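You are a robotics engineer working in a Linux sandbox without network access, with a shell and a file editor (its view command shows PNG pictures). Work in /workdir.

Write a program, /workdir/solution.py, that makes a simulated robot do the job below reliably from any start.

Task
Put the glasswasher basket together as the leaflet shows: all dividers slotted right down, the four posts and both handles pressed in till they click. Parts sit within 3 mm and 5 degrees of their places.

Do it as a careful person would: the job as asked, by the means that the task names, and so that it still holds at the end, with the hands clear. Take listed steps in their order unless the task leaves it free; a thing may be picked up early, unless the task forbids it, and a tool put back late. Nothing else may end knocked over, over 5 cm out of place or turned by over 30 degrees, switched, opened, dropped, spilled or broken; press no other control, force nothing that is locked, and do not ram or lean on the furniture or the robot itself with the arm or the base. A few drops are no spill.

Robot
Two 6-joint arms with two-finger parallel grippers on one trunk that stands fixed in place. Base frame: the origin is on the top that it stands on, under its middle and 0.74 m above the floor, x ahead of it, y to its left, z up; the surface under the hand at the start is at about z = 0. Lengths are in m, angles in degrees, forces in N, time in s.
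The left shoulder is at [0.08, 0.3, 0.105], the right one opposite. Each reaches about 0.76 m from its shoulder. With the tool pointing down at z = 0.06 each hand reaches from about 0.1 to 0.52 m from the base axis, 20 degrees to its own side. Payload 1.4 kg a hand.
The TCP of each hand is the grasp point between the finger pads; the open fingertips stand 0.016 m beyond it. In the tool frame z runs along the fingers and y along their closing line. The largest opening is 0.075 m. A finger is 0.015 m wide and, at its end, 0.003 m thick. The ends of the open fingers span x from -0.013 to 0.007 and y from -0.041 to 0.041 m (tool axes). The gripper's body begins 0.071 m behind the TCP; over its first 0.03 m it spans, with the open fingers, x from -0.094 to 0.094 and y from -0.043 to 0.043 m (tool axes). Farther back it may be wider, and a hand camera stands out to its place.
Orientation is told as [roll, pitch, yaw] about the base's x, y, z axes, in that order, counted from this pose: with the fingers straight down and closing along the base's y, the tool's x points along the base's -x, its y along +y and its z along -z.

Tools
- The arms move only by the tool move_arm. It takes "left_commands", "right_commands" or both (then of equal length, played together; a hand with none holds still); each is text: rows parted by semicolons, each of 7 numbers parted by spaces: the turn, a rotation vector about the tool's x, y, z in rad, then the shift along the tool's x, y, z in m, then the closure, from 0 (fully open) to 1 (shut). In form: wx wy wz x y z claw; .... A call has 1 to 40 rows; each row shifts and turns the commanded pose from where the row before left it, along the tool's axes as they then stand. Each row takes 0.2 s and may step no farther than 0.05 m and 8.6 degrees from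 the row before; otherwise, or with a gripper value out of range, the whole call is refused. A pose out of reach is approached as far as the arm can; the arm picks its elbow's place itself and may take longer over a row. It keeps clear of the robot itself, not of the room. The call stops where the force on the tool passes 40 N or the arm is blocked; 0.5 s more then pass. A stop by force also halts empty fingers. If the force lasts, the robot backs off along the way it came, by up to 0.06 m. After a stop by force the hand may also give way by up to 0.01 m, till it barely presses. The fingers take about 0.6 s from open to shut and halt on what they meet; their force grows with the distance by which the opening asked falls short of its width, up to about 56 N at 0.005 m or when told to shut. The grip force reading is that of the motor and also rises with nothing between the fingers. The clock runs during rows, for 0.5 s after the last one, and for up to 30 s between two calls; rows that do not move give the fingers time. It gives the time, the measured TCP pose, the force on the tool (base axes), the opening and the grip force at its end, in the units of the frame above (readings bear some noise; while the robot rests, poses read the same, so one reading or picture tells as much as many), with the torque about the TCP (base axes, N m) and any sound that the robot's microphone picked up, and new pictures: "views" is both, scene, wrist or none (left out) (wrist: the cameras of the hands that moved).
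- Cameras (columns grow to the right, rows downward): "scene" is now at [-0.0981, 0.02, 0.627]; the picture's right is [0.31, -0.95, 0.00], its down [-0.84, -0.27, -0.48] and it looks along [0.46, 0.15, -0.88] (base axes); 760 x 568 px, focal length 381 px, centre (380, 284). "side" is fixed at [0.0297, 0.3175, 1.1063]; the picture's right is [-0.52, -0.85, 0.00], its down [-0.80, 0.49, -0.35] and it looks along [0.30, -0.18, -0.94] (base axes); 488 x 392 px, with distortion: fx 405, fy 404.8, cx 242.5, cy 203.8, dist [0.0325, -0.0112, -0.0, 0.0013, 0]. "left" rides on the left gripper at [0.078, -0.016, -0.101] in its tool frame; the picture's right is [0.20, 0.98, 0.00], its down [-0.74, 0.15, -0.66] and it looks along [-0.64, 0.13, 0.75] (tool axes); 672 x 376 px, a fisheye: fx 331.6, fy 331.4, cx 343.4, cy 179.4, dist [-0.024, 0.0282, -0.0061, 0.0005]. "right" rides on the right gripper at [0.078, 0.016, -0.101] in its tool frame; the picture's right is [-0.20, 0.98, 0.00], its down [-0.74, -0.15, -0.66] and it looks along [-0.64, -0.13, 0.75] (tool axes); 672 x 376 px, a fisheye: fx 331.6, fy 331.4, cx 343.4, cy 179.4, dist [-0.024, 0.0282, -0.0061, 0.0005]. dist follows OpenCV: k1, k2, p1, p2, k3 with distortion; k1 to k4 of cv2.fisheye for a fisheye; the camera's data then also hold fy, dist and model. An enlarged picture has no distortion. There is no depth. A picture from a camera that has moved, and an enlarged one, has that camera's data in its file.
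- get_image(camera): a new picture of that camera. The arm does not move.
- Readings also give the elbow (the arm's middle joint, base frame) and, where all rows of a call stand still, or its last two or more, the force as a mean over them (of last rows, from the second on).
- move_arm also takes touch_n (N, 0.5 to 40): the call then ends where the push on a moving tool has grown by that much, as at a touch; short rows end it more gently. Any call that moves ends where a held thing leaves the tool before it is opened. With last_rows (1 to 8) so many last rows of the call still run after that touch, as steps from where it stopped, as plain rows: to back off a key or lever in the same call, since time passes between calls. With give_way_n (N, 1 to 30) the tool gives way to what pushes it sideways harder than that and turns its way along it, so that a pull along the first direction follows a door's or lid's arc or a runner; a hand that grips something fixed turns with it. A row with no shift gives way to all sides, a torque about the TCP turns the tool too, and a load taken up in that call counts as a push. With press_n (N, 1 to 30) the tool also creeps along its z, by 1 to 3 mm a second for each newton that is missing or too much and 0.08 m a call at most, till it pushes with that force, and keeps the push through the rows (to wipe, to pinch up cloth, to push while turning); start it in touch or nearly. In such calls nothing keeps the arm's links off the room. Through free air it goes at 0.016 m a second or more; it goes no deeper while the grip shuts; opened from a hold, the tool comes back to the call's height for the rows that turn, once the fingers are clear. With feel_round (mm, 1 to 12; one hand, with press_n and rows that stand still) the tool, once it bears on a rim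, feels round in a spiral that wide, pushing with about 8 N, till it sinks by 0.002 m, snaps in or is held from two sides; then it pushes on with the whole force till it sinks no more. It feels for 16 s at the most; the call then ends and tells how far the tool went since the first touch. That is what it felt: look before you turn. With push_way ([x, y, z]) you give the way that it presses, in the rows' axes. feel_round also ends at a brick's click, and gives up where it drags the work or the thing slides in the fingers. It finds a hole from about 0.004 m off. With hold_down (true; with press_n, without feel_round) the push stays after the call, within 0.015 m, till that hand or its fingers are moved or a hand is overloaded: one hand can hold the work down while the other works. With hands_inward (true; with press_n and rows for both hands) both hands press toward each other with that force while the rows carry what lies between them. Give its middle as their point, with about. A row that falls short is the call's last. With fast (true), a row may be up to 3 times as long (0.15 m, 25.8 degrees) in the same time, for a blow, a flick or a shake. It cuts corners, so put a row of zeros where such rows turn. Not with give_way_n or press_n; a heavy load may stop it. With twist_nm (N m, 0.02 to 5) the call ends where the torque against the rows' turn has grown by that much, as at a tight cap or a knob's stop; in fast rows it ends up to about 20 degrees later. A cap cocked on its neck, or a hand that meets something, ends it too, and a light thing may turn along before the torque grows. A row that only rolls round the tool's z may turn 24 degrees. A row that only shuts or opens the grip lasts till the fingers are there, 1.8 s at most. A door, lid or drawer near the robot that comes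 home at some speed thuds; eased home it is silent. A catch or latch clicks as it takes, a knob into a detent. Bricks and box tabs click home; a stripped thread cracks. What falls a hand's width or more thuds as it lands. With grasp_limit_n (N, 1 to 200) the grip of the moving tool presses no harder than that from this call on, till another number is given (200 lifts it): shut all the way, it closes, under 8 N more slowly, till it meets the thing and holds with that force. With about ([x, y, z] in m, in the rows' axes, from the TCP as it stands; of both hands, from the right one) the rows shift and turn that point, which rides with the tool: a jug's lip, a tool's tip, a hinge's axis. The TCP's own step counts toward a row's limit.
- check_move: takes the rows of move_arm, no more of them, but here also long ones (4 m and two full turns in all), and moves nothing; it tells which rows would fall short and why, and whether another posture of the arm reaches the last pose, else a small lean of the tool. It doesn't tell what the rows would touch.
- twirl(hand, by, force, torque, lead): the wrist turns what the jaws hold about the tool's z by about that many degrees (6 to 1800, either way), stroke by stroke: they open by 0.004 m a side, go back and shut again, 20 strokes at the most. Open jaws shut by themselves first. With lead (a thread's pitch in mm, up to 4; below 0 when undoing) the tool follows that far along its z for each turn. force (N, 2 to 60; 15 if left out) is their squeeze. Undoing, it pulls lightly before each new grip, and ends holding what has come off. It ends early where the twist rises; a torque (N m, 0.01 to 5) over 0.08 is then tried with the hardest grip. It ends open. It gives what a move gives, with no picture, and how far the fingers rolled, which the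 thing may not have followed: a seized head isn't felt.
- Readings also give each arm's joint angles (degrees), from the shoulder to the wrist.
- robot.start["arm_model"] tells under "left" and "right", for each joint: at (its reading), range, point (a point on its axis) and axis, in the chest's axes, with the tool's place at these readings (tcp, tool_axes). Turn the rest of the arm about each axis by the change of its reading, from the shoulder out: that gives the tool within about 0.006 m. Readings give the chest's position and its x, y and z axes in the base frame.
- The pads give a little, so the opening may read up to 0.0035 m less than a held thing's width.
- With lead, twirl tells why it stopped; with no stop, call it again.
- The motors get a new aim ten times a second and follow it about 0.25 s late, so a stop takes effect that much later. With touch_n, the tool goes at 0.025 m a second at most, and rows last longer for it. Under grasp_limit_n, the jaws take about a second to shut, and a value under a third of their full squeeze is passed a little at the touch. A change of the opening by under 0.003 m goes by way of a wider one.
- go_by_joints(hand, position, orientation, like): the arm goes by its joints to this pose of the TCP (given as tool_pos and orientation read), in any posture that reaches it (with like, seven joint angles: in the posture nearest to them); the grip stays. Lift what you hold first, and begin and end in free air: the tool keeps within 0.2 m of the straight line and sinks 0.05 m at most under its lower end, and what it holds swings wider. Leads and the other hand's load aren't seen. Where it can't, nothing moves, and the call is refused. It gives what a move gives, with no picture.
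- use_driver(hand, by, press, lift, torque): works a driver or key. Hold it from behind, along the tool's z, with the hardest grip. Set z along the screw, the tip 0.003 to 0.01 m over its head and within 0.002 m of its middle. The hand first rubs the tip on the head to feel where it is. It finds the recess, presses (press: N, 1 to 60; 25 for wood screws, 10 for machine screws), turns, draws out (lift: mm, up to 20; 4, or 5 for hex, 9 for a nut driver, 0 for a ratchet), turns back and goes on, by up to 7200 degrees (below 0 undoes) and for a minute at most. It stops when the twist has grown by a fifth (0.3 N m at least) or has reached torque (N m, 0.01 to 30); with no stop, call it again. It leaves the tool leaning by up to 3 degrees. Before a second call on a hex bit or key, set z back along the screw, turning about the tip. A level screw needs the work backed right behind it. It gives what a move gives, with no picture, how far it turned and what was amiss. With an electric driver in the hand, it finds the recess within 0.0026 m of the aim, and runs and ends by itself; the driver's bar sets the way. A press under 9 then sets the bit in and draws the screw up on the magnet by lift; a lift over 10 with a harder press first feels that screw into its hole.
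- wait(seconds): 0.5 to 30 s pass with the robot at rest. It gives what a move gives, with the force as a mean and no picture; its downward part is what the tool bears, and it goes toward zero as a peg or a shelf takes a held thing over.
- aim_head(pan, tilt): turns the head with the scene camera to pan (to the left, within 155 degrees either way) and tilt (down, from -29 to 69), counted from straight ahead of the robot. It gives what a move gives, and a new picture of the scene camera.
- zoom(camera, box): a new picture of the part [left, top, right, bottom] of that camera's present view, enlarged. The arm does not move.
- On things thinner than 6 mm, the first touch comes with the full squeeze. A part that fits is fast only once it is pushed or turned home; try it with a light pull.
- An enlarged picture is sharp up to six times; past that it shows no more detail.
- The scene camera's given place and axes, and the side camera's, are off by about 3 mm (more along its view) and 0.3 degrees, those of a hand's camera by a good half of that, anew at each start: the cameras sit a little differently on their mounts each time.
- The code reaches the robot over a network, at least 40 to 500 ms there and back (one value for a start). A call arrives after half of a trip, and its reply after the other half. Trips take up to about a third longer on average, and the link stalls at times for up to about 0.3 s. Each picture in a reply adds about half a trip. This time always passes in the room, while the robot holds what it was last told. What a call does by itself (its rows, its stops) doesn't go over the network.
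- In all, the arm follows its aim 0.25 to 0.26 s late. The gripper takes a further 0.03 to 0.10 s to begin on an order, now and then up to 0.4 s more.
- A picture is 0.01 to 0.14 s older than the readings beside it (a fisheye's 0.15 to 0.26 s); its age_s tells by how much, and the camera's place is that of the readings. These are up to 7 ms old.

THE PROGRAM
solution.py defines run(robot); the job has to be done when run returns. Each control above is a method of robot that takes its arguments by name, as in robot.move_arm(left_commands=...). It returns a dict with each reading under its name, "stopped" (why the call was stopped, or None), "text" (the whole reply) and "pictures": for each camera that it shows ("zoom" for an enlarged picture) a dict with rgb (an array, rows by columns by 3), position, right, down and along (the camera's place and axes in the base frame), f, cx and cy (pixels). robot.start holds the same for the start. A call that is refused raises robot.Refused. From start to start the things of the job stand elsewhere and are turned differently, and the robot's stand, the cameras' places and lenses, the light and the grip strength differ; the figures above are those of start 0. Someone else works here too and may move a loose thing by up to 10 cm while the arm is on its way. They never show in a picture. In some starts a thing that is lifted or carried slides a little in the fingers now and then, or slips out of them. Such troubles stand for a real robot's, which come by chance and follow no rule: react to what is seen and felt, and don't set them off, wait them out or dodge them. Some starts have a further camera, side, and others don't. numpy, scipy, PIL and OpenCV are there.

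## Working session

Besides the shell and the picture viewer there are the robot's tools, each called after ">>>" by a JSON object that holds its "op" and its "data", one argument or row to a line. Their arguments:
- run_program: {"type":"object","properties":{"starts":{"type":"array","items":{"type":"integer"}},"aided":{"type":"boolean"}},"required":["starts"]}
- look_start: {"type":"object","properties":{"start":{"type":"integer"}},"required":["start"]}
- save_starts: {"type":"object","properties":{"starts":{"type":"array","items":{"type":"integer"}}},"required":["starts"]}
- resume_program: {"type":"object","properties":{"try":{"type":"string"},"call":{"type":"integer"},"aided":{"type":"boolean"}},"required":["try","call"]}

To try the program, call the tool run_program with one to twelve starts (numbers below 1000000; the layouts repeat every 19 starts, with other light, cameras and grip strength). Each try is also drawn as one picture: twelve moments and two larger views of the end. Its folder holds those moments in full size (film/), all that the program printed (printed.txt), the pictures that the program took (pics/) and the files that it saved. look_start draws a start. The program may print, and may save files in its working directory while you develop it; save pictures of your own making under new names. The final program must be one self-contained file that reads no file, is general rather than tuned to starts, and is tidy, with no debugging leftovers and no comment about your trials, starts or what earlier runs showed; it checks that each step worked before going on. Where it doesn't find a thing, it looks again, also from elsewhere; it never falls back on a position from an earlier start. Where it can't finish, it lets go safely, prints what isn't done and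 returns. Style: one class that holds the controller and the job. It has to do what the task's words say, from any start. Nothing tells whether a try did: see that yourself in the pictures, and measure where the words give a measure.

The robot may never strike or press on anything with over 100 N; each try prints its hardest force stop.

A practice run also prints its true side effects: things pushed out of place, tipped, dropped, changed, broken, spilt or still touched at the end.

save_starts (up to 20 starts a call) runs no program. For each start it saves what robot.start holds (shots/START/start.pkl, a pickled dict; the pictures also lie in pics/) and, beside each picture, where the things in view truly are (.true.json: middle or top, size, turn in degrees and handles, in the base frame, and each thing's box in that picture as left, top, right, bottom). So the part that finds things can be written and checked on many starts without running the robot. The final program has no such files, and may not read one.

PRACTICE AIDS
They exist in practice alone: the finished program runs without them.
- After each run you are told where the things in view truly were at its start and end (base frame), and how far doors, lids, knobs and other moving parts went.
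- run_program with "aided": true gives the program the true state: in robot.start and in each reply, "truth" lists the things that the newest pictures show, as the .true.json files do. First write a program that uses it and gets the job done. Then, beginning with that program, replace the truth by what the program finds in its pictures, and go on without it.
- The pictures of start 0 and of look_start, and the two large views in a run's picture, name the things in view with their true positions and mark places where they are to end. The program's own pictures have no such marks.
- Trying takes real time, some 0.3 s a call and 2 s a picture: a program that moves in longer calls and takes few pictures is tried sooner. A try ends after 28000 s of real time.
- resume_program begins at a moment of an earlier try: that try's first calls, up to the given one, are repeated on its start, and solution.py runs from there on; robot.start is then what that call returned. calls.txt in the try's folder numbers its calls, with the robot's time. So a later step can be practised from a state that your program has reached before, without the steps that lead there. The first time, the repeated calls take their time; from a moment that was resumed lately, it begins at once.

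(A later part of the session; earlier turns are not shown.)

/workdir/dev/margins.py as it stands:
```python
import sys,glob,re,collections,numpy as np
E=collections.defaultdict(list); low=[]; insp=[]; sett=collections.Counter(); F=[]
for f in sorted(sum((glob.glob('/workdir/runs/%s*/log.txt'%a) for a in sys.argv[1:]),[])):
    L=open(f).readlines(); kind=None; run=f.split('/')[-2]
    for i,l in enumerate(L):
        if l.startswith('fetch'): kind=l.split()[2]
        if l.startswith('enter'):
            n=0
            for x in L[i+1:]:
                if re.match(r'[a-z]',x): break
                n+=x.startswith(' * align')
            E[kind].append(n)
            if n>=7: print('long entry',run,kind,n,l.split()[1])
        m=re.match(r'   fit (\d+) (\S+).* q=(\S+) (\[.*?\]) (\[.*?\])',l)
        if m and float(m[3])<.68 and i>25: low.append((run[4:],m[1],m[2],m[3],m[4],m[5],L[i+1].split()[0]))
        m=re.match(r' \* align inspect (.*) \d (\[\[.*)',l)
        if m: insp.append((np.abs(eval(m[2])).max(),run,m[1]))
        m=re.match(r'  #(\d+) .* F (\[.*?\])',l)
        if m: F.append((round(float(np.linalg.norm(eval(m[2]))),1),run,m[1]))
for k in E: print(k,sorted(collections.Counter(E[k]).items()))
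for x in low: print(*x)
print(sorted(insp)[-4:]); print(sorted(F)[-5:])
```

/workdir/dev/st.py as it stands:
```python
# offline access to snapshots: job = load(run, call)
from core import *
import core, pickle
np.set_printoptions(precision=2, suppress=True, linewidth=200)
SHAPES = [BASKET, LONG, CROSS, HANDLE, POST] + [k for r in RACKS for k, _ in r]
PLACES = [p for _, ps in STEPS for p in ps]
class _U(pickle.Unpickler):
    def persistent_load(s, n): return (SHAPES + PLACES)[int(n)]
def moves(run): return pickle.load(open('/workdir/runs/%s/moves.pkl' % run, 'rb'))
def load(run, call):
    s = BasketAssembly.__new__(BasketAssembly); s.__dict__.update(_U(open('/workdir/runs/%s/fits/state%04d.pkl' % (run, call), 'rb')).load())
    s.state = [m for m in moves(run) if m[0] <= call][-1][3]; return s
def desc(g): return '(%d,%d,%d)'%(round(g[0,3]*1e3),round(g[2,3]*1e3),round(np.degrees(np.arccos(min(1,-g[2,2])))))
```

>>> {"op": "run_program", "data": {
  "starts": [7600,7601,7604,7606,7608,7610,7612,7613,7614,7616,7617,7618]
}}

```text
start 7600: the program ran to its end; ended at 792 s after 460 calls; force stops 0; side effects: none; picture: runs/029_start7600/film.png
truly, at the start (base frame, m): glasswasher basket middle [0.302, 0.203, 0.036], turned -87.0 degrees; long divider middle [0.386, 0.543, 0.034], turned 10.0 degrees; long divider middle [0.395, 0.494, 0.034], turned 10.0 degrees; cross divider middle [0.318, -0.073, 0.034], turned -94.0 degrees; cross divider middle [0.315, -0.118, 0.034], turned -94.0 degrees; cross divider middle [0.312, -0.163, 0.034], turned -94.0 degrees; cross divider middle [0.309, -0.208, 0.034], turned -94.0 degrees; stacking post middle [0.501, -0.085, 0.052], turned -94.0 degrees; stacking post middle [0.498, -0.13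, 0.052], turned -94.0 degrees; stacking post middle [0.495, -0.175, 0.052], turned -94.0 degrees; stacking post middle [0.492, -0.22, 0.052], turned -94.0 degrees; basket handle middle [0.291, 0.598, 0.039], turned -80.0 degrees; basket handle middle [0.459, 0.626, 0.039], turned -80.0 degrees; basket post pan middle [0.356, -0.143, 0.012], turned -94.0 degrees; glasswasher basket leaflet middle [0.605, 0.2, 0.133], turned -92.0 degrees; basket handle pan middle [0.384, 0.558, 0.012], turned -80.0 degrees
truly, at the end (base frame, m): glasswasher basket middle [0.301, 0.203, 0.036], turned -87.0 degrees; long divider middle [0.344, 0.205, 0.036], turned -87.0 degrees; long divider middle [0.26, 0.2, 0.036], turned -87.0 degrees; cross divider middle [0.3, 0.236, 0.036], turned -87.0 degrees; cross divider middle [0.296, 0.304, 0.036], turned -87.0 degrees; cross divider middle [0.303, 0.169, 0.036], turned -87.0 degrees; cross divider middle [0.307, 0.102, 0.036], turned -87.0 degrees; stacking post middle [0.423, 0.384, 0.102], turned 3.0 degrees; stacking post middle [0.442, 0.036, 0.102], turned -71.0 degrees; stacking post middle [0.16, 0.369, 0.102], turned 6.0 degrees; stacking post middle [0.18, 0.022, 0.102], turned -72.0 degrees; basket handle middle [0.311, 0.026, 0.089], turned -87.0 degrees; basket handle middle [0.292, 0.38, 0.089], turned -87.0 degrees
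seated 12

start 7601: the program ran to its end; ended at 1004 s after 476 calls; force stops 0; side effects: none; picture: runs/029_start7601/film.png
truly, at the start (base frame, m): glasswasher basket middle [0.294, -0.005, 0.036], turned -94.0 degrees; long divider middle [0.348, 0.349, 0.034], turned 3.0 degrees; long divider middle [0.35, 0.299, 0.034], turned 3.0 degrees; cross divider middle [0.289, -0.278, 0.034], turned -93.0 degrees; cross divider middle [0.287, -0.323, 0.034], turned -93.0 degrees; cross divider middle [0.284, -0.368, 0.034], turned -93.0 degrees; cross divider middle [0.282, -0.413, 0.034], turned -93.0 degrees; stacking post middle [0.472, -0.288, 0.052], turned -93.0 degrees; stacking post middle [0.469, -0.333, 0.052], turned -93.0 degrees; stacking post middle [0.467, -0.378, 0.052], turned -93.0 degrees; stacking post middle [0.465, -0.423, 0.052], turned -93.0 degrees; basket handle middle [0.259, 0.414, 0.039], turned -87.0 degrees; basket handle middle [0.429, 0.423, 0.039], turned -87.0 degrees; basket handle pan middle [0.347, 0.364, 0.012], turned -87.0 degrees; basket post pan middle [0.328, -0.348, 0.012], turned -93.0 degrees; glasswasher basket leaflet middle [0.568, -0.001, 0.133], turned -90.0 degrees
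truly, at the end (base frame, m): glasswasher basket middle [0.315, 0.001, 0.036], turned -95.0 degrees; long divider middle [0.356, -0.003, 0.036], turned -95.0 degrees; long divider middle [0.272, 0.004, 0.036], turned -95.0 degrees; cross divider middle [0.317, 0.035, 0.036], turned -95.0 degrees; cross divider middle [0.306, -0.1, 0.036], turned -95.0 degrees; cross divider middle [0.312, -0.033, 0.036], turned -95.0 degrees; cross divider middle [0.323, 0.101, 0.036], turned -95.0 degrees; stacking post middle [0.461, 0.163, 0.102], turned -6.0 degrees; stacking post middle [0.169, -0.162, 0.102], turned -5.0 degrees; stacking post middle [0.199, 0.185, 0.102], turned 70.0 degrees; stacking post middle [0.431, -0.184, 0.102], turned -95.0 degrees; basket handle middle [0.3, -0.176, 0.089], turned -95.0 degrees; basket handle middle [0.33, 0.177, 0.089], turned -95.0 degrees
seated 12

start 7604: the program ran to its end; ended at 729 s after 442 calls; force stops 0; side effects: none; picture: runs/029_start7604/film.png
truly, at the start (base frame, m): glasswasher basket middle [0.299, 0.049, 0.036], turned -91.0 degrees; long divider middle [0.321, 0.374, 0.034], turned -1.0 degrees; long divider middle [0.32, 0.324, 0.034], turned -1.0 degrees; cross divider middle [0.276, -0.214, 0.034], turned -91.0 degrees; cross divider middle [0.275, -0.259, 0.034], turned -91.0 degrees; cross divider middle [0.274, -0.304, 0.034], turned -91.0 degrees; cross divider middle [0.273, -0.349, 0.034], turned -91.0 degrees; stacking post middle [0.459, -0.218, 0.052], turned -91.0 degrees; stacking post middle [0.458, -0.263, 0.052], turned -91.0 degrees; stacking post middle [0.457, -0.308, 0.052], turned -91.0 degrees; stacking post middle [0.456, -0.353, 0.052], turned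 -91.0 degrees; basket handle middle [0.237, 0.445, 0.039], turned -91.0 degrees; basket handle middle [0.407, 0.443, 0.039], turned -91.0 degrees; basket post pan middle [0.318, -0.282, 0.012], turned -91.0 degrees; basket handle pan middle [0.321, 0.389, 0.012], turned -91.0 degrees; glasswasher basket leaflet middle [0.575, 0.05, 0.133], turned -90.0 degrees
truly, at the end (base frame, m): glasswasher basket middle [0.298, 0.048, 0.036], turned -91.0 degrees; long divider middle [0.256, 0.048, 0.036], turned -91.0 degrees; long divider middle [0.341, 0.047, 0.036], turned -91.0 degrees; cross divider middle [0.298, 0.014, 0.036], turned -91.0 degrees; cross divider middle [0.299, 0.082, 0.036], turned -91.0 degrees; cross divider middle [0.297, -0.053, 0.036], turned -91.0 degrees; cross divider middle [0.3, 0.149, 0.036], turned -91.0 degrees; stacking post middle [0.164, -0.125, 0.102], turned -92.0 degrees; stacking post middle [0.169, 0.223, 0.102], turned -77.0 degrees; stacking post middle [0.427, -0.128, 0.102], turned -91.0 degrees; stacking post middle [0.432, 0.22, 0.102], turned -46.0 degrees; basket handle middle [0.296, -0.129, 0.089], turned -91.0 degrees; basket handle middle [0.3, 0.225, 0.089], turned -91.0 degrees
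seated 12

start 7606: the program ran to its end; ended at 867 s after 464 calls; force stops 0; side effects: none; picture: runs/029_start7606/film.png
truly, at the start (base frame, m): glasswasher basket middle [0.312, 0.005, 0.036], turned -84.0 degrees; long divider middle [0.39, 0.341, 0.034], turned -1.0 degrees; long divider middle [0.389, 0.291, 0.034], turned -1.0 degrees; cross divider middle [0.331, -0.278, 0.034], turned -91.0 degrees; cross divider middle [0.33, -0.323, 0.034], turned -91.0 degrees; cross divider middle [0.329, -0.368, 0.034], turned -91.0 degrees; cross divider middle [0.328, -0.413, 0.034], turned -91.0 degrees; stacking post middle [0.514, -0.282, 0.052], turned -91.0 degrees; stacking post middle [0.513, -0.327, 0.052], turned -91.0 degrees; stacking post middle [0.512, -0.372, 0.052], turned -91.0 degrees; stacking post middle [0.511, -0.417, 0.052], turned -91.0 degrees; basket handle middle [0.306, 0.412, 0.039], turned -91.0 degrees; basket handle middle [0.476, 0.409, 0.039], turned -91.0 degrees; basket handle pan middle [0.39, 0.356, 0.012], turned -91.0 degrees; basket post pan middle [0.372, -0.346, 0.012], turned -91.0 degrees; glasswasher basket leaflet middle [0.613, 0.014, 0.133], turned -89.0 degrees
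truly, at the end (base frame, m): glasswasher basket middle [0.312, 0.004, 0.036], turned -84.0 degrees; long divider middle [0.27, 0.0, 0.036], turned -84.0 degrees; long divider middle [0.354, 0.009, 0.036], turned -84.0 degrees; cross divider middle [0.316, -0.029, 0.036], turned -84.0 degrees; cross divider middle [0.301, 0.105, 0.036], turned -84.0 degrees; cross divider middle [0.323, -0.096, 0.036], turned -84.0 degrees; cross divider middle [0.309, 0.038, 0.036], turned -84.0 degrees; stacking post middle [0.424, 0.192, 0.102], turned 4.0 degrees; stacking post middle [0.2, -0.183, 0.102], turned -85.0 degrees; stacking post middle [0.162, 0.163, 0.102], turned 81.0 degrees; stacking post middle [0.462, -0.154, 0.102], turned -84.0 degrees; basket handle middle [0.293, 0.18, 0.089], turned -84.0 degrees; basket handle middle [0.331, -0.172, 0.089], turned -84.0 degrees; basket handle pan middle [0.39, 0.356, 0.012], turned -91.0 degrees
seated 12

start 7608: the program ran to its end; ended at 814 s after 464 calls; force stops 0; side effects: none; picture: runs/029_start7608/film.png
truly, at the start (base frame, m): glasswasher basket middle [0.288, 0.053, 0.036], turned -90.0 degrees; long divider middle [0.325, 0.398, 0.034], turned 8.0 degrees; long divider middle [0.333, 0.348, 0.034], turned 8.0 degrees; cross divider middle [0.292, -0.212, 0.034], turned -91.0 degrees; cross divider middle [0.291, -0.257, 0.034], turned -91.0 degrees; cross divider middle [0.29, -0.302, 0.034], turned -91.0 degrees; cross divider middle [0.289, -0.347, 0.034], turned -91.0 degrees; stacking post middle [0.475, -0.217, 0.052], turned -91.0 degrees; stacking post middle [0.474, -0.262, 0.052], turned -91.0 degrees; stacking post middle [0.473, -0.307, 0.052], turned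 -91.0 degrees; stacking post middle [0.471, -0.352, 0.052], turned -91.0 degrees; basket handle middle [0.231, 0.455, 0.039], turned -82.0 degrees; basket handle middle [0.399, 0.479, 0.039], turned -82.0 degrees; basket post pan middle [0.333, -0.281, 0.012], turned -91.0 degrees; basket handle pan middle [0.323, 0.413, 0.012], turned -82.0 degrees; glasswasher basket leaflet middle [0.575, 0.05, 0.133], turned -90.0 degrees
truly, at the end (base frame, m): glasswasher basket middle [0.287, 0.051, 0.036], turned -90.0 degrees; long divider middle [0.245, 0.051, 0.036], turned -90.0 degrees; long divider middle [0.329, 0.052, 0.036], turned -90.0 degrees; cross divider middle [0.286, 0.153, 0.036], turned -90.0 degrees; cross divider middle [0.287, 0.086, 0.036], turned -90.0 degrees; cross divider middle [0.288, -0.05, 0.036], turned -90.0 degrees; cross divider middle [0.288, 0.018, 0.036], turned -90.0 degrees; stacking post middle [0.156, -0.123, 0.102], turned -165.0 degrees; stacking post middle [0.419, -0.122, 0.102], turned -90.0 degrees; stacking post middle [0.154, 0.225, 0.102], turned -77.0 degrees; stacking post middle [0.417, 0.226, 0.102], turned -74.0 degrees; basket handle middle [0.288, -0.126, 0.089], turned -89.0 degrees; basket handle middle [0.285, 0.228, 0.089], turned -89.0 degrees; basket post pan middle [0.333, -0.281, 0.012], turned -91.0 degrees
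seated 12

start 7610: the program ran to its end; ended at 784 s after 434 calls; force stops 0; side effects: none; picture: runs/029_start7610/film.png
truly, at the start (base frame, m): glasswasher basket middle [0.333, 0.047, 0.036], turned -93.0 degrees; long divider middle [0.389, 0.374, 0.034], turned -1.0 degrees; long divider middle [0.389, 0.324, 0.034], turned -1.0 degrees; cross divider middle [0.34, -0.211, 0.034], turned -90.0 degrees; cross divider middle [0.341, -0.256, 0.034], turned -90.0 degrees; cross divider middle [0.341, -0.301, 0.034], turned -90.0 degrees; cross divider middle [0.341, -0.346, 0.034], turned -90.0 degrees; stacking post middle [0.523, -0.21, 0.052], turned -90.0 degrees; stacking post middle [0.524, -0.255, 0.052], turned -90.0 degrees; stacking post middle [0.524, -0.3, 0.052], turned -90.0 degrees; stacking post middle [0.524, -0.345, 0.052], turned -90.0 degrees; basket handle middle [0.305, 0.446, 0.039], turned -91.0 degrees; basket handle middle [0.475, 0.443, 0.039], turned -91.0 degrees; basket post pan middle [0.384, -0.278, 0.012], turned -90.0 degrees; basket handle pan middle [0.39, 0.389, 0.012], turned -91.0 degrees; glasswasher basket leaflet middle [0.623, 0.057, 0.133], turned -92.0 degrees
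truly, at the end (base frame, m): glasswasher basket middle [0.333, 0.047, 0.036], turned -93.0 degrees; long divider middle [0.375, 0.045, 0.036], turned -93.0 degrees; long divider middle [0.29, 0.049, 0.036], turned -93.0 degrees; cross divider middle [0.339, 0.148, 0.036], turned -93.0 degrees; cross divider middle [0.331, 0.013, 0.036], turned -93.0 degrees; cross divider middle [0.335, 0.081, 0.036], turned -93.0 degrees; cross divider middle [0.327, -0.054, 0.036], turned -93.0 degrees; stacking post middle [0.211, 0.228, 0.102], turned -79.0 degrees; stacking post middle [0.454, -0.134, 0.102], turned 175.0 degrees; stacking post middle [0.192, -0.12, 0.102], turned -93.0 degrees; stacking post middle [0.474, 0.213, 0.102], turned -91.0 degrees; basket handle middle [0.323, -0.13, 0.089], turned -93.0 degrees; basket handle middle [0.343, 0.224, 0.089], turned -93.0 degrees; basket post pan middle [0.385, -0.282, 0.012], turned -89.0 degrees
seated 12

start 7612: the program ran to its end; ended at 764 s after 430 calls; force stops 0; side effects: none; picture: runs/029_start7612/film.png
truly, at the start (base frame, m): glasswasher basket middle [0.302, -0.003, 0.036], turned -95.0 degrees; long divider middle [0.365, 0.348, 0.034], turned 0.0 degrees; long divider middle [0.365, 0.298, 0.034], turned 0.0 degrees; cross divider middle [0.33, -0.261, 0.034], turned -89.0 degrees; cross divider middle [0.331, -0.306, 0.034], turned -89.0 degrees; cross divider middle [0.331, -0.351, 0.034], turned -89.0 degrees; cross divider middle [0.332, -0.396, 0.034], turned -89.0 degrees; stacking post middle [0.513, -0.259, 0.052], turned -89.0 degrees; stacking post middle [0.514, -0.304, 0.052], turned -89.0 degrees; stacking post middle [0.514, -0.349, 0.052],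 turned -89.0 degrees; stacking post middle [0.515, -0.394, 0.052], turned -89.0 degrees; basket handle middle [0.28, 0.418, 0.039], turned -90.0 degrees; basket handle middle [0.45, 0.418, 0.039], turned -90.0 degrees; basket post pan middle [0.374, -0.328, 0.012], turned -89.0 degrees; basket handle pan middle [0.365, 0.363, 0.012], turned -90.0 degrees; glasswasher basket leaflet middle [0.606, 0.019, 0.133], turned -90.0 degrees
truly, at the end (base frame, m): glasswasher basket middle [0.303, -0.004, 0.036], turned -95.0 degrees; long divider middle [0.26, 0.0, 0.036], turned -95.0 degrees; long divider middle [0.344, -0.008, 0.036], turned -95.0 degrees; cross divider middle [0.311, 0.097, 0.036], turned -95.0 degrees; cross divider middle [0.306, 0.03, 0.036], turned -95.0 degrees; cross divider middle [0.294, -0.105, 0.036], turned -95.0 degrees; cross divider middle [0.299, -0.037, 0.036], turned -95.0 degrees; stacking post middle [0.156, -0.165, 0.102], turned -65.0 degrees; stacking post middle [0.418, -0.189, 0.102], turned -95.0 degrees; stacking post middle [0.188, 0.181, 0.102], turned -65.0 degrees; stacking post middle [0.45, 0.157, 0.102], turned -20.0 degrees; basket handle middle [0.287, -0.18, 0.089], turned -95.0 degrees; basket handle middle [0.319, 0.172, 0.089], turned -95.0 degrees
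seated 12

start 7613: the program ran to its end; ended at 706 s after 437 calls; force stops 0; side effects: none; picture: runs/029_start7613/film.png
truly, at the start (base frame, m): glasswasher basket middle [0.28, 0.04, 0.036], turned -85.0 degrees; long divider middle [0.336, 0.366, 0.034], turned 1.0 degrees; long divider middle [0.337, 0.316, 0.034], turned 1.0 degrees; cross divider middle [0.281, -0.215, 0.034], turned -93.0 degrees; cross divider middle [0.279, -0.26, 0.034], turned -93.0 degrees; cross divider middle [0.277, -0.305, 0.034], turned -93.0 degrees; cross divider middle [0.275, -0.35, 0.034], turned -93.0 degrees; stacking post middle [0.464, -0.224, 0.052], turned -93.0 degrees; stacking post middle [0.462, -0.269, 0.052], turned -93.0 degrees; stacking post middle [0.46, -0.314, 0.052], turned -93.0 degrees; stacking post middle [0.457, -0.359, 0.052], turned -93.0 degrees; basket handle middle [0.251, 0.435, 0.039], turned -89.0 degrees; basket handle middle [0.421, 0.437, 0.039], turned -89.0 degrees; basket post pan middle [0.321, -0.284, 0.012], turned -93.0 degrees; basket handle pan middle [0.336, 0.381, 0.012], turned -89.0 degrees; glasswasher basket leaflet middle [0.575, 0.05, 0.133], turned -90.0 degrees
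truly, at the end (base frame, m): glasswasher basket middle [0.279, 0.039, 0.036], turned -85.0 degrees; long divider middle [0.32, 0.042, 0.036], turned -85.0 degrees; long divider middle [0.236, 0.036, 0.036], turned -85.0 degrees; cross divider middle [0.27, 0.14, 0.036], turned -85.0 degrees; cross divider middle [0.275, 0.073, 0.036], turned -85.0 degrees; cross divider middle [0.286, -0.062, 0.036], turned -85.0 degrees; cross divider middle [0.281, 0.005, 0.036], turned -86.0 degrees; stacking post middle [0.134, 0.202, 0.102], turned -56.0 degrees; stacking post middle [0.161, -0.145, 0.102], turned -161.0 degrees; stacking post middle [0.423, -0.124, 0.102], turned -86.0 degrees; stacking post middle [0.396, 0.223, 0.102], turned -25.0 degrees; basket handle middle [0.293, -0.137, 0.089], turned -85.0 degrees; basket handle middle [0.265, 0.216, 0.089], turned -85.0 degrees
seated 12

start 7614: the program ran to its end; ended at 643 s after 312 calls; force stops 0; side effects: none; picture: runs/029_start7614/film.png
truly, at the start (base frame, m): glasswasher basket middle [0.286, 0.005, 0.036], turned -91.0 degrees; long divider middle [0.356, 0.348, 0.034], turned -4.0 degrees; long divider middle [0.352, 0.298, 0.034], turned -4.0 degrees; cross divider middle [0.326, -0.274, 0.034], turned -94.0 degrees; cross divider middle [0.323, -0.319, 0.034], turned -94.0 degrees; cross divider middle [0.32, -0.364, 0.034], turned -94.0 degrees; cross divider middle [0.318, -0.409, 0.034], turned -94.0 degrees; stacking post middle [0.509, -0.285, 0.052], turned -94.0 degrees; stacking post middle [0.506, -0.33, 0.052], turned -94.0 degrees; stacking post middle [0.503, -0.375, 0.052], turned -94.0 degrees; stacking post middle [0.5, -0.42, 0.052], turned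 -94.0 degrees; basket handle middle [0.277, 0.424, 0.039], turned -94.0 degrees; basket handle middle [0.446, 0.411, 0.039], turned -94.0 degrees; basket handle pan middle [0.357, 0.363, 0.012], turned -94.0 degrees; basket post pan middle [0.365, -0.344, 0.012], turned -94.0 degrees; glasswasher basket leaflet middle [0.609, 0.009, 0.133], turned -89.0 degrees
truly, at the end (base frame, m): glasswasher basket middle [0.3, 0.009, 0.036], turned -91.0 degrees; long divider middle [0.343, 0.008, 0.036], turned -91.0 degrees; long divider middle [0.259, 0.01, 0.036], turned -91.0 degrees; cross divider middle [0.301, 0.043, 0.036], turned -91.0 degrees; cross divider middle [0.298, -0.092, 0.036], turned -91.0 degrees; cross divider middle [0.303, 0.11, 0.036], turned -91.0 degrees; cross divider middle [0.3, -0.025, 0.036], turned -91.0 degrees; stacking post middle [0.508, -0.286, 0.052], turned -93.0 degrees; stacking post middle [0.506, -0.331, 0.052], turned -93.0 degrees; stacking post middle [0.503, -0.375, 0.052], turned -93.0 degrees; stacking post middle [0.5, -0.42, 0.052], turned -93.0 degrees; basket handle middle [0.279, 0.426, 0.039], turned -95.0 degrees; basket handle middle [0.447, 0.411, 0.039], turned -94.0 degrees; basket handle pan middle [0.358, 0.363, 0.012], turned -94.0 degrees; basket post pan middle [0.365, -0.345, 0.012], turned -93.0 degrees
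Setback: the handle and the basket are not seen as they should be
Setback: the handle and the basket are not seen as they should be
Setback: the handle and the basket are not seen as they should be
Setback: the handle and the basket are not seen as they should be
Setback: the handle and the basket are not seen as they should be
Setback: the handle and the basket are not seen as they should be
Setback: the handle and the basket are not seen as they should be
Setback: the handle and the basket are not seen as they should be
Stopped: a step keeps failing
Not done: 2 of the handles
Not done: 4 of the posts
seated 6

start 7616: the program ran to its end; ended at 964 s after 448 calls; force stops 0; side effects: none; picture: runs/029_start7616/film.png
truly, at the start (base frame, m): glasswasher basket middle [0.355, 0.132, 0.036], turned -142.0 degrees; long divider middle [0.643, 0.336, 0.034], turned -37.0 degrees; long divider middle [0.613, 0.296, 0.034], turned -37.0 degrees; cross divider middle [0.205, -0.097, 0.034], turned -139.0 degrees; cross divider middle [0.171, -0.126, 0.034], turned -139.0 degrees; cross divider middle [0.136, -0.155, 0.034], turned -139.0 degrees; cross divider middle [0.102, -0.185, 0.034], turned -139.0 degrees; stacking post middle [0.324, -0.236, 0.052], turned -139.0 degrees; stacking post middle [0.289, -0.265, 0.052], turned -139.0 degrees; stacking post middle [0.255, -0.294, 0.052], turned -139.0 degrees; stacking post middle [0.221, -0.324, 0.052], turned -139.0 degrees; basket handle middle [0.617, 0.443, 0.039], turned -127.0 degrees; basket handle middle [0.753, 0.341, 0.039], turned -127.0 degrees; basket post pan middle [0.181, -0.173, 0.012], turned -139.0 degrees; basket handle pan middle [0.652, 0.348, 0.012], turned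 -127.0 degrees; glasswasher basket leaflet middle [0.586, -0.09, 0.133], turned -134.0 degrees
truly, at the end (base frame, m): glasswasher basket middle [0.355, 0.131, 0.036], turned -141.0 degrees; long divider middle [0.329, 0.163, 0.036], turned 39.0 degrees; long divider middle [0.382, 0.097, 0.036], turned 39.0 degrees; cross divider middle [0.381, 0.152, 0.036], turned -141.0 degrees; cross divider middle [0.276, 0.066, 0.036], turned -141.0 degrees; cross divider middle [0.434, 0.194, 0.036], turned -141.0 degrees; cross divider middle [0.329, 0.109, 0.036], turned -141.0 degrees; stacking post middle [0.409, 0.342, 0.102], turned -51.0 degrees; stacking post middle [0.137, 0.124, 0.102], turned -125.0 degrees; stacking post middle [0.573, 0.137, 0.102], turned -66.0 degrees; stacking post middle [0.302, -0.081, 0.102], turned -67.0 degrees; basket handle middle [0.493, 0.241, 0.089], turned -141.0 degrees; basket handle middle [0.217, 0.02, 0.089], turned -141.0 degrees
seated 12

start 7617: the program ran to its end; ended at 873 s after 455 calls; force stops 0; side effects: none; picture: runs/029_start7617/film.png
truly, at the start (base frame, m): glasswasher basket middle [0.287, 0.052, 0.036], turned -92.0 degrees; long divider middle [0.396, 0.392, 0.034], turned 2.0 degrees; long divider middle [0.398, 0.342, 0.034], turned 2.0 degrees; cross divider middle [0.327, -0.208, 0.034], turned -90.0 degrees; cross divider middle [0.327, -0.253, 0.034], turned -90.0 degrees; cross divider middle [0.327, -0.298, 0.034], turned -90.0 degrees; cross divider middle [0.327, -0.343, 0.034], turned -90.0 degrees; stacking post middle [0.51, -0.208, 0.052], turned -90.0 degrees; stacking post middle [0.51, -0.253, 0.052], turned -90.0 degrees; stacking post middle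 [0.51, -0.298, 0.052], turned -90.0 degrees; stacking post middle [0.51, -0.343, 0.052], turned -90.0 degrees; basket handle middle [0.309, 0.459, 0.039], turned -88.0 degrees; basket handle middle [0.479, 0.465, 0.039], turned -88.0 degrees; basket post pan middle [0.37, -0.275, 0.012], turned -90.0 degrees; basket handle pan middle [0.395, 0.407, 0.012], turned -88.0 degrees; glasswasher basket leaflet middle [0.624, 0.061, 0.133], turned -88.0 degrees
truly, at the end (base frame, m): glasswasher basket middle [0.286, 0.05, 0.036], turned -92.0 degrees; long divider middle [0.328, 0.049, 0.036], turned -92.0 degrees; long divider middle [0.244, 0.051, 0.036], turned -92.0 degrees; cross divider middle [0.289, 0.151, 0.036], turned -92.0 degrees; cross divider middle [0.287, 0.084, 0.036], turned -92.0 degrees; cross divider middle [0.286, 0.017, 0.036], turned -92.0 degrees; cross divider middle [0.283, -0.051, 0.036], turned -92.0 degrees; stacking post middle [0.149, -0.12, 0.102], turned -47.0 degrees; stacking post middle [0.159, 0.228, 0.102], turned -77.0 degrees; stacking post middle [0.412, -0.128, 0.102], turned -92.0 degrees; stacking post middle [0.422, 0.22, 0.102], turned -31.0 degrees; basket handle middle [0.281, -0.127, 0.089], turned -92.0 degrees; basket handle middle [0.291, 0.227, 0.089], turned -91.0 degrees; basket post pan middle [0.369, -0.276, 0.012], turned -90.0 degrees
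seated 12

start 7618: the program ran to its end; ended at 673 s after 410 calls; force stops 0; side effects: none; picture: runs/029_start7618/film.png
truly, at the start (base frame, m): glasswasher basket middle [0.317, 0.108, 0.036], turned -84.0 degrees; long divider middle [0.389, 0.446, 0.034], turned 6.0 degrees; long divider middle [0.394, 0.396, 0.034], turned 6.0 degrees; cross divider middle [0.326, -0.179, 0.034], turned -93.0 degrees; cross divider middle [0.324, -0.224, 0.034], turned -93.0 degrees; cross divider middle [0.322, -0.269, 0.034], turned -93.0 degrees; cross divider middle [0.32, -0.313, 0.034], turned -93.0 degrees; stacking post middle [0.509, -0.187, 0.052], turned -93.0 degrees; stacking post middle [0.507, -0.232, 0.052], turned -93.0 degrees; stacking post middle [0.505, -0.277, 0.052], turned -93.0 degrees; stacking post middle [0.503, -0.322, 0.052], turned -93.0 degrees; basket handle middle [0.297, 0.508, 0.039], turned -84.0 degrees; basket handle middle [0.467, 0.524, 0.039], turned -84.0 degrees; basket post pan middle [0.366, -0.248, 0.012], turned -93.0 degrees; basket handle pan middle [0.387, 0.461, 0.012], turned -84.0 degrees; glasswasher basket leaflet middle [0.616, 0.102, 0.133], turned -90.0 degrees
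truly, at the end (base frame, m): glasswasher basket middle [0.316, 0.107, 0.036], turned -84.0 degrees; long divider middle [0.274, 0.103, 0.036], turned -84.0 degrees; long divider middle [0.358, 0.111, 0.036], turned -84.0 degrees; cross divider middle [0.306, 0.208, 0.036], turned -84.0 degrees; cross divider middle [0.312, 0.141, 0.036], turned -84.0 degrees; cross divider middle [0.326, 0.007, 0.036], turned -84.0 degrees; cross divider middle [0.32, 0.074, 0.036], turned -84.0 degrees; stacking post middle [0.43, 0.293, 0.102], turned -83.0 degrees; stacking post middle [0.168, 0.268, 0.102], turned 20.0 degrees; stacking post middle [0.464, -0.053, 0.102], turned -84.0 degrees; stacking post middle [0.202, -0.079, 0.102], turned -25.0 degrees; basket handle middle [0.299, 0.283, 0.089], turned -84.0 degrees; basket handle middle [0.333, -0.069, 0.089], turned -85.0 degrees
seated 12
```

```bash
cd /workdir; n=$(grep -n "Setback" runs/029_start7614/log.txt | head -1 | cut -d: -f1); sed -n "$((n-36)),$((n+45))p" runs/029_start7614/log.txt | cut -c1-200 | sed -E 's/ +/ /g'; cat dev/bump.py
```

```text
 fit 101 basket q=0.85 [0.85] [712] [ 0.2 -0.1 -0. 0. -0. -0.4] cpu 0.06
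 fit 102 cross q=0.82 [0.75 0.9 0.81] [68, 58, 682] [-0.1 0. -0. 0.2 -0.4 -0.3] [-0. -0.1 0.1 -0.2 -0.3 -0.9] cpu 0.08
 hand [3.86 2.48 4.17] [ 3.11 -14.91 -10.37]
 * align [[-1.7, -0.1, 39.8], [-1.8, -0.6, 40.6]] lean 0.2
 #222 r t=419 n=8 p [295.3 58.8 81.9] lag [2.57 1.92 3.22] [ 0.82 -0.63 -0.12] F [0.7, 3.3, 0.4] w 0.0024 q [ 59. 26. 83. 57. 108. 62.] 
 #223 r t=422 n=7 p [295.3 59. 61.5] lag [ 2.59 1.73 -0.77] [ 0.3 -0.27 -0.25] F [-0.2, 2.5, -0.3] w 0.0024 q [ 59. 26. 87. 51. 108. 61.] 
release #223 right
 #224 r t=424 n=0 p [295.1 58.7 59.2] lag [2.81 2.05 1.55] [ 0.4 -0.18 -0.21] F [0.6, 2.9, 0.9] w 0.0155 q [ 59. 26. 88. 51. 108. 61.] 
 #225 r t=426 n=4 p [295.7 58.6 91.7] lag [2.23 2.16 9.08] [ 0.74 -0.41 -0.25] F [-0.3, 0.8, -0.8] w 0.0155 q [ 59. 25. 81. 58. 108. 61.] 
park #225 right
 #226 r t=432 n=24 p [ 299.1 -327.8 466.1] lag [0.03 2.35 3.25] [-0.71 -0.88 0.06] F [0.6, 0.0, 1.9] w 0.0155 q [-20. -34. 80. 50. 71. 3.] 
 fit 103 basket q=0.87 [0.87] [1191] [ 0. 0. 0.1 -0. -0.4 -0.1] cpu 0.08
 fit 104 cross q=0.95 [0.95] [63] [ 0.7 0. -0. -0. 0.7 0.5] cpu 0.01
 * align inspect cross divider 1 [[-0.0, 0.8, 0.5], [-0.0, 0.7, 0.4]]
fetch #227 handle 
 fit 105 rack q=0.95 [0.95] [349] [ 0.2 -0. 0. 0. 0.5 -1.1] cpu 0.03
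 plan left (-8,63,50) cost 11.2 [274.87 425.91 5.64] to [177. 0. 56.] cpu 1.0
 #229 l t=438 n=16 p [248. 428.9 118.2] lag [0.69 2.81 0.3 ] [ 0.54 -0.57 -0.26] F [1.3, 0.7, 2.2] w 0.0357 q [-58. -40. 143. 40. 47. -48.] 
 fit 106 handle q=0.88 [0.88] [287] [ -1. -2.1 -2.8 -4.7 -12.7 13.6] cpu 0.16
 hand [0.02 4.07 5.8 ] [ 11.46 -17.53 -13.9 ]
 #231 l t=441 n=2 p [237.6 448.6 106.3] lag [-0.48 -0.29 -0.4 ] [-0.79 0.08 0. ] F [1.1, -1.0, -0.3] w 0.0357 q [-64. -35. 143. 41. 44. -60.] 
 #232 l t=442 n=1 p [235.9 445.3 102.3] lag [-0.01 0.05 2.97] [-0.38 -0.18 0.13] F [0.4, -1.7, -1.6] w 0.0357 q [-64. -35. 143. 42. 44. -60.] 
 #233 l t=443 n=1 p [236. 445.3 105.4] lag [0.12 0.07 2.13] [-0.29 0.02 0.11] F [-0.8, 0.5, -1.0] w 0.0357 q [-64. -35. 143. 43. 44. -60.] 
 fit 107 handle q=0.72 [0.72] [247] [-0.2 -0.3 -0.2 -2.6 -2. -0.3] cpu 0.39
 hand [-0.1 3.77 6. ] [ 12.7 -19.59 -11.66]
 #235 l t=446 n=3 p [254.9 444.4 85.7] lag [-0.68 1.53 -3.36] [-0.15 0.47 -0.03] F [-2.0, -0.2, -0.9] w 0.0357 q [-58. -33. 147. 32. 46. -53.] 
 #236 l t=447 n=1 p [254.1 445.5 79.2] lag [-0.63 1.81 -1.78] [0.3 0.16 0.18] F [-0.6, -0.2, 1.6] w 0.0357 q [-58. -32. 148. 31. 46. -54.] 
 #237 l t=449 n=0 p [254.1 445.3 79.2] lag [-0.63 1.95 -1.84] [0.3 0.16 0.18] F [0.0, 0.7, 2.8] w 0.0130 q [-58. -32. 148. 31. 46. -54.] 
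lift #237 left
 #238 l t=452 n=6 p [254.1 445.7 117.9] lag [-0.62 1.5 4.4 ] [ 0.83 -0.27 0.07] F [0.9, 0.5, -2.9] w 0.0130 q [-58. -33. 139. 41. 47. -54.] 
install #238 left 
 #240 l t=462 n=41 p [ 275.7 -180.4 174.8] lag [ 4.84 -7.9 1.2 ] [0.15 0.21 0.33] F [-0.9, 3.2, -1.0] w 0.0130 q [ 77. 54. 21. 82. 138. 57.] 
 fit 108 basket q=0.76 [0.76] [250] [ 0. -0.1 -0. 0.1 -0.3 0. ] cpu 0.05
enter #241 left [177. 0. 56.]
 fit 109 basket q=0.89 [0.89] [44] [-0.2 -0.1 -0.1 0.1 0.1 -0.2] cpu 0.04
 fit 110 handle q=0.43 [0. 0.69 0.19] [0, 115, 332] [ 0.4 -0.4 4.4 -10.2 4.1 -2.7] [ 0. -0.3 0.4 1.4 0.1 2.3] cpu 0.55
 * PRINT Setback: the handle and the basket are not seen as they should be
recover #243
 #244 l t=466 n=1 p [ 275.1 -180.4 170.1] lag [0.6 0. 4.7] [-0.38 -0.02 0.13] F [0.3, 3.7, -2.4] w 0.0130 q [ 77. 53. 25. 80. 138. 57.] 
lift #244 left
 #245 l t=468 n=6 p [ 270.8 -162.6 196.4] lag [ 4.77 -17.4 23.15] [-0.73 -0.16 0.14] F [0.0, 1.2, -1.5] w 0.0130 q [ 77. 50. 23. 84. 138. 57.] 
park #245 left
 #246 l t=474 n=25 p [299.7 318.2 464.3] lag [1.24 0.65 4.09] [ 0.48 -1.18 0.14] F [-0.2, 0.3, -0.5] w 0.0130 q [-10. -34. 79. 52. 80. -7.] 
park #246 right
 fit 111 basket q=0.89 [0.89] [1193] [ 0. -0. 0.1 -0.2 0.2 -0.1] cpu 0.08
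install #247 left 
 #248 l t=484 n=36 p [ 279.3 -177.9 172.7] lag [ 1.19 -10.3 3.46] [ 0.13 -0.72 0.15] F [-0.1, 3.7, -1.8] w 0.0130 q [ 76. 53. 24. 80. 137. 57.] 
 fit 112 basket q=0.64 [0.64] [242] [ 0. -0.2 -0. 0. -0.3 0.1] cpu 0.34
enter #249 left [177. 0. 56.]
 fit 113 basket q=0.73 [0.73] [45] [-0.1 -0.1 -0.3 0.2 0.5 0.1] cpu 0.05
 fit 114 handle q=0.43 [0. 0.77 0.1 ] [0, 113, 395] [ 1.1 -0.2 -0.4 2.6 5.1 3.4] [-0.1 -0.1 0.2 1. 0. 2.1] cpu 0.53
 * PRINT Setback: the handle and the basket are not seen as they should be
recover #251
 #252 l t=487 n=1 p [ 279.3 -177.8 166.2] lag [ 0. -0.1 6.5] [-0.61 -0.18 0.1 ] F [0.7, -3.2, 0.9] w 0.0130 q [ 76. 52. 27. 79. 137. 57.] 
lift #252 left
 #253 l t=490 n=6 p [ 274.9 -160.3 192.4] lag [ 4.38 -17.66 25.35] [-0.76 -0.26 0.05] F [0.8, -4.9, 0.5] w 0.0130 q [ 76. 49. 26. 82. 137. 57.] 
park #253 left
 #254 l t=496 n=25 p [300.9 317.6 463. ] lag [0.04 1.25 5.39] [ 0.58 -1.26 0.23] F [0.9, -0.5, 1.8] w 0.0130 q [-10. -34. 80. 51. 80. -7.] 
park #254 right
 fit 115 basket q=0.89 [0.89] [1196] [ 0. 0. 0.3 -0.3 -0.2 -0.1] cpu 0.08
install #255 left 
 #256 l t=505 n=36 p [ 278.2 -177.3 175.7] lag [ 2.28 -10.93 0.4 ] [ 0.05 -0.49 0.1 ] F [1.4, 1.1, 0.7] w 0.0130 q [ 76. 54. 21. 82. 137. 57.] 
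 fit 116 basket q=0.69 [0.69] [251] [ 0. -0.2 -0. 0.1 -0.2 0. ] cpu 0.05
enter #257 left [177. 0. 56.]
 fit 117 basket q=0.85 [0.85] [46] [-0.1 -0.1 -0.1 0.1 0.2 -0. ] cpu 0.04
 fit 118 handle q=0.40 [0. 0.71 0.1 ] [0, 115, 398] [ 1.1 -0.9 -1.8 0.7 5.3 -2.3] [-0. -0.3 0.1 1.1 -0.1 2.3] cpu 0.57
 * PRINT Setback: the handle and the basket are not seen as they should be
recover #259
 #260 l t=508 n=1 p [ 278.1 -175.6 164.7] lag [ 0.1 -1.7 11. ] [-1.58 -0.48 0.11] F [0.9, -4.4, 0.9] w 0.0130 q [ 76. 53. 25. 80. 137. 57.] 
lift #260 left
 #261 l t=511 n=6 p [ 274.3 -159.9 194.3] lag [ 3.73 -16.87 26.07] [-0.55 -0.2 0.08] F [-0.4, 1.4, -2.3] w 0.0130 q [ 76. 49. 26. 83. 137. 57.] 
park #261 left
 #262 l t=517 n=25 p [300.3 317.5 463.9] lag [0.64 1.35 4.49] [ 0.47 -1.42 0.13] F [0.9, -0.4, 3.0] w 0.0130 q [ -9. -33. 79. 52. 81. -7.] 
park #262 right
 fit 119 basket q=0.89 [0.89] [1196] [ 0. -0. 0.1 -0.2 -0. -0.1] cpu 0.08
install #263 left 
 #264 l t=526 n=36 p [ 278.9 -176.7 172.8] lag [ 1.59 -11.5 3.36] [-0.14 -0.76 0.14] F [-0.8, 2.3, -0.7] w 0.0130 q [ 76. 53. 24. 80. 137. 57.] 
 fit 120 basket q=0.64 [0.64] [242] [ 0.1 -0.2 -0. 0. -0.2 0. ] cpu 0.32
enter #265 left [177. 0. 56.]
 fit 121 basket q=0.71 [0.71] [45] [-0.1 -0.1 -0.3 0.2 0.4 0.1] cpu 0.05
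 fit 122 handle q=0.39 [0. 0.72 0.1 ] [4, 113, 397] [ 1.1 -0.9 -1.8 1.1 4.5 -2.9] [-0.1 -0.1 0. 1. 0.2 2.2] cpu 0.60
 * PRINT Setback: the handle and the basket are not seen as they should be
# when did pans / basket / leaflet move (aided runs)
from st import *
import sys,re
for run in sys.argv[1:]:
    last={}; out=[]
    steps=[(int(m[2]),m[1]) for m in (re.match(r'(\w+) #(\d+)',l) for l in open(f'/workdir/runs/{run}/log.txt')) if m]
    for n,h,want,st in moves(run):
        for t in st.get('truth') or []:
            if 'pan' in t['name'] or t['name'].startswith('glass'):
                c=np.array(t.get('middle',t.get('centre')))
                if t['name'] in last and np.abs(c-last[t['name']]).max()>.0015: out.append('#%d %s %s %s'%(n,[s for k,s in steps if k<n][-1],t['name'][-10:],((c-last[t['name']])*1e3).round()))
                if t['name'] not in last or np.abs(c-last[t['name']]).max()>.0015: last[t['name']]=c
    print(run,' | '.join(out))
```

```bash
cd /workdir/dev && OMP_NUM_THREADS=1 python margins.py 029 | grep -v start7614
```

```text
long [(2, 1), (3, 22), (4, 1)]
cross [(2, 8), (3, 42), (4, 1), (5, 1)]
handle [(0, 8), (2, 6), (3, 13), (4, 3), (5, 1)]
post [(2, 13), (3, 21), (4, 7), (5, 3), (6, 1)]
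start7600 150 post 0.62 [0.4  0.5  0.76] [8, 42, 325] hand
start7600 152 post 0.52 [0.3  0.34 0.67] [6, 35, 313] hand
start7600 154 post 0.61 [0.05 0.45 0.69] [1, 18, 290] hand
start7601 21 basket 0.64 [0.64] [770] find_basket
start7601 22 basket 0.64 [0.64] [771] fit
start7601 23 basket 0.63 [0.63] [771] fit
start7601 120 handle 0.67 [0.67] [225] hand
start7608 162 post 0.67 [1.   0.64 0.51] [29, 78, 96] hand
start7610 21 basket 0.66 [0.66] [788] find_basket
start7610 22 basket 0.67 [0.67] [788] fit
start7610 23 basket 0.65 [0.65] [789] fit
start7610 50 cross 0.67 [0.4  0.64 0.78] [13, 100, 524] hand
start7610 54 cross 0.67 [0.65 0.5  0.8 ] [13, 38, 327] hand
start7610 115 basket 0.67 [0.67] [100] fit
start7612 105 handle 0.67 [0.67] [247] hand
start7613 107 handle 0.64 [0.64] [224] hand
start7616 152 post 0.67 [0.54 0.63 0.83] [48, 92, 838] hand
[(np.float64(1.8), '029_start7617', 'cross divider'), (np.float64(1.8), '029_start7618', 'cross divider'), (np.float64(1.8), '029_start7618', 'cross divider'), (np.float64(1.9), '029_start7617', 'cross divider')]
[(9.7, '029_start7616', '276'), (10.5, '029_start7617', '388'), (11.1, '029_start7600', '253'), (12.9, '029_start7616', '232'), (14.2, '029_start7616', '264')]
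```

```bash
cd /workdir/dev && OMP_NUM_THREADS=1 python refit.py 029_start7614 110 114 107 106; cd ..; grep -n "hand \[\|^fetch\|^  plan\|^install\|^calib" runs/029_start7614/log.txt | head -90 | cut -c1-130 | awk '/hand \[/{h=$0; c++; if (c<=1) print; next} {if (h!="" && c>1) print h; h=""; c=0; print}' | sed -E 's/ +/ /g'
```

```text
110 0.4341018781754286 0.4341018781754286 [0.   0.69 0.19]
114 0.4301061142100815 0.4301061142100815 [0.   0.77 0.1 ]
107 0.7165991902834008 0.7165991902834008 [0.72]
106 0.8780487804878049 0.8780487804878049 [0.88]
15:calibrate #18 left
18: hand [0.78 5.92 1.77] [ 6.23 18.95 -4.68]
21:calibrate #21 right
24: hand [3.71 2.3 2.19] [ 4.36 -12.22 -4.81]
27:fetch #24 long divider 
29: plan left (0,44,20) cost 2.6 [351.54 299.86 4.19] to [ 0. -42.2 6. ] cpu 2.2
32: hand [0.29 5.51 1.75] [-0.63 3.4 -9.37]
35: hand [0.06 5.55 1.6 ] [-0.94 0.95 -8.39]
43:install #35 left 
49: hand [0.78 6.45 2.38] [ 5.73 20.69 -11.19]
69: hand [0.74 6.39 2.55] [ 5.85 21.12 -12.32]
81:fetch #57 long divider 
83: plan left (0,44,20) cost 2.6 [354.78 349.56 4.26] to [ 0. 42.2 6. ] cpu 1.2
86: hand [0. 5.57 2.46] [-0.67 -3.19 -9.29]
92: hand [-0.03 5.66 2.21] [-1. -3.85 -8.77]
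98:install #69 left 
104: hand [0.81 6.14 2.78] [ 1.11 16.79 -10.02]
124: hand [0.74 6.21 2.99] [ 1.32 17.45 -11.27]
139:fetch #99 cross divider 
141: plan right (0,44,20) cost 5.0 [ 322.37 -319.17 4.02] to [101.4 0. 6. ] cpu 4.2
144: hand [4.06 1.46 2.29] [-1.18 0.73 -6.06]
148: hand [4.12 1.38 2.43] [-1.16 2.93 -5.92]
153:install #108 right 
159: hand [3.67 2.13 3.62] [ 1.27 -12.12 -7.89]
179: hand [3.77 2.09 3.78] [ 0.64 -11.75 -8.81]
191:fetch #130 cross divider 
193: plan right (0,44,20) cost 4.2 [ 316.52 -409.14 3.88] to [33.8 0. 6. ] cpu 3.1
196: hand [3.92 1.41 1.81] [ 1.76 9.48 -6.48]
202: hand [3.92 1.58 1.8 ] [ 1.45 9.47 -6.4 ]
208:install #142 right 
214: hand [3.86 2.25 3.81] [ 3.07 -13.93 -8.66]
234: hand [3.86 2.21 4.06] [ 1.88 -13.69 -9.41]
247:fetch #165 cross divider 
249: plan right (9,44,30) cost 4.0 [ 319.52 -364.68 3.99] to [-101.4 0. 6. ] cpu 1.9
252: hand [4.08 1.42 1.69] [ 1.27 6.7 -9.16]
255: hand [4.05 1.45 1.61] [ 0.87 5.25 -9.35]
260:install #173 right 
266: hand [3.64 2.38 5.05] [ 4.9 -13.84 -12.4 ]
286: hand [3.8 2.49 5.04] [ 4.97 -15.56 -14.02]
298:fetch #196 cross divider 
300: plan right (0,44,20) cost 3.8 [ 325.14 -274.64 3.97] to [-33.8 0. 6. ] cpu 1.2
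303: hand [4.06 1.64 2.43] [-1.58 -1.12 -6.23]
307: hand [4.01 1.6 2.55] [-1.67 -2.01 -6.14]
312:install #205 right 
318: hand [3.84 2.55 3.87] [ 5.12 -14.61 -9.78]
338: hand [3.86 2.48 4.17] [ 3.11 -14.91 -10.37]
350:fetch #227 handle 
352: plan left (-8,63,50) cost 11.2 [274.87 425.91 5.64] to [177. 0. 56.] cpu 1.0
355: hand [0.02 4.07 5.8 ] [ 11.46 -17.53 -13.9 ]
360: hand [-0.1 3.77 6. ] [ 12.7 -19.59 -11.66]
366:install #238 left 
381:install #247 left 
396:install #255 left 
411:install #263 left 
426:install #271 left 
441:install #279 left 
456:install #287 left 
471:install #295 left 
```

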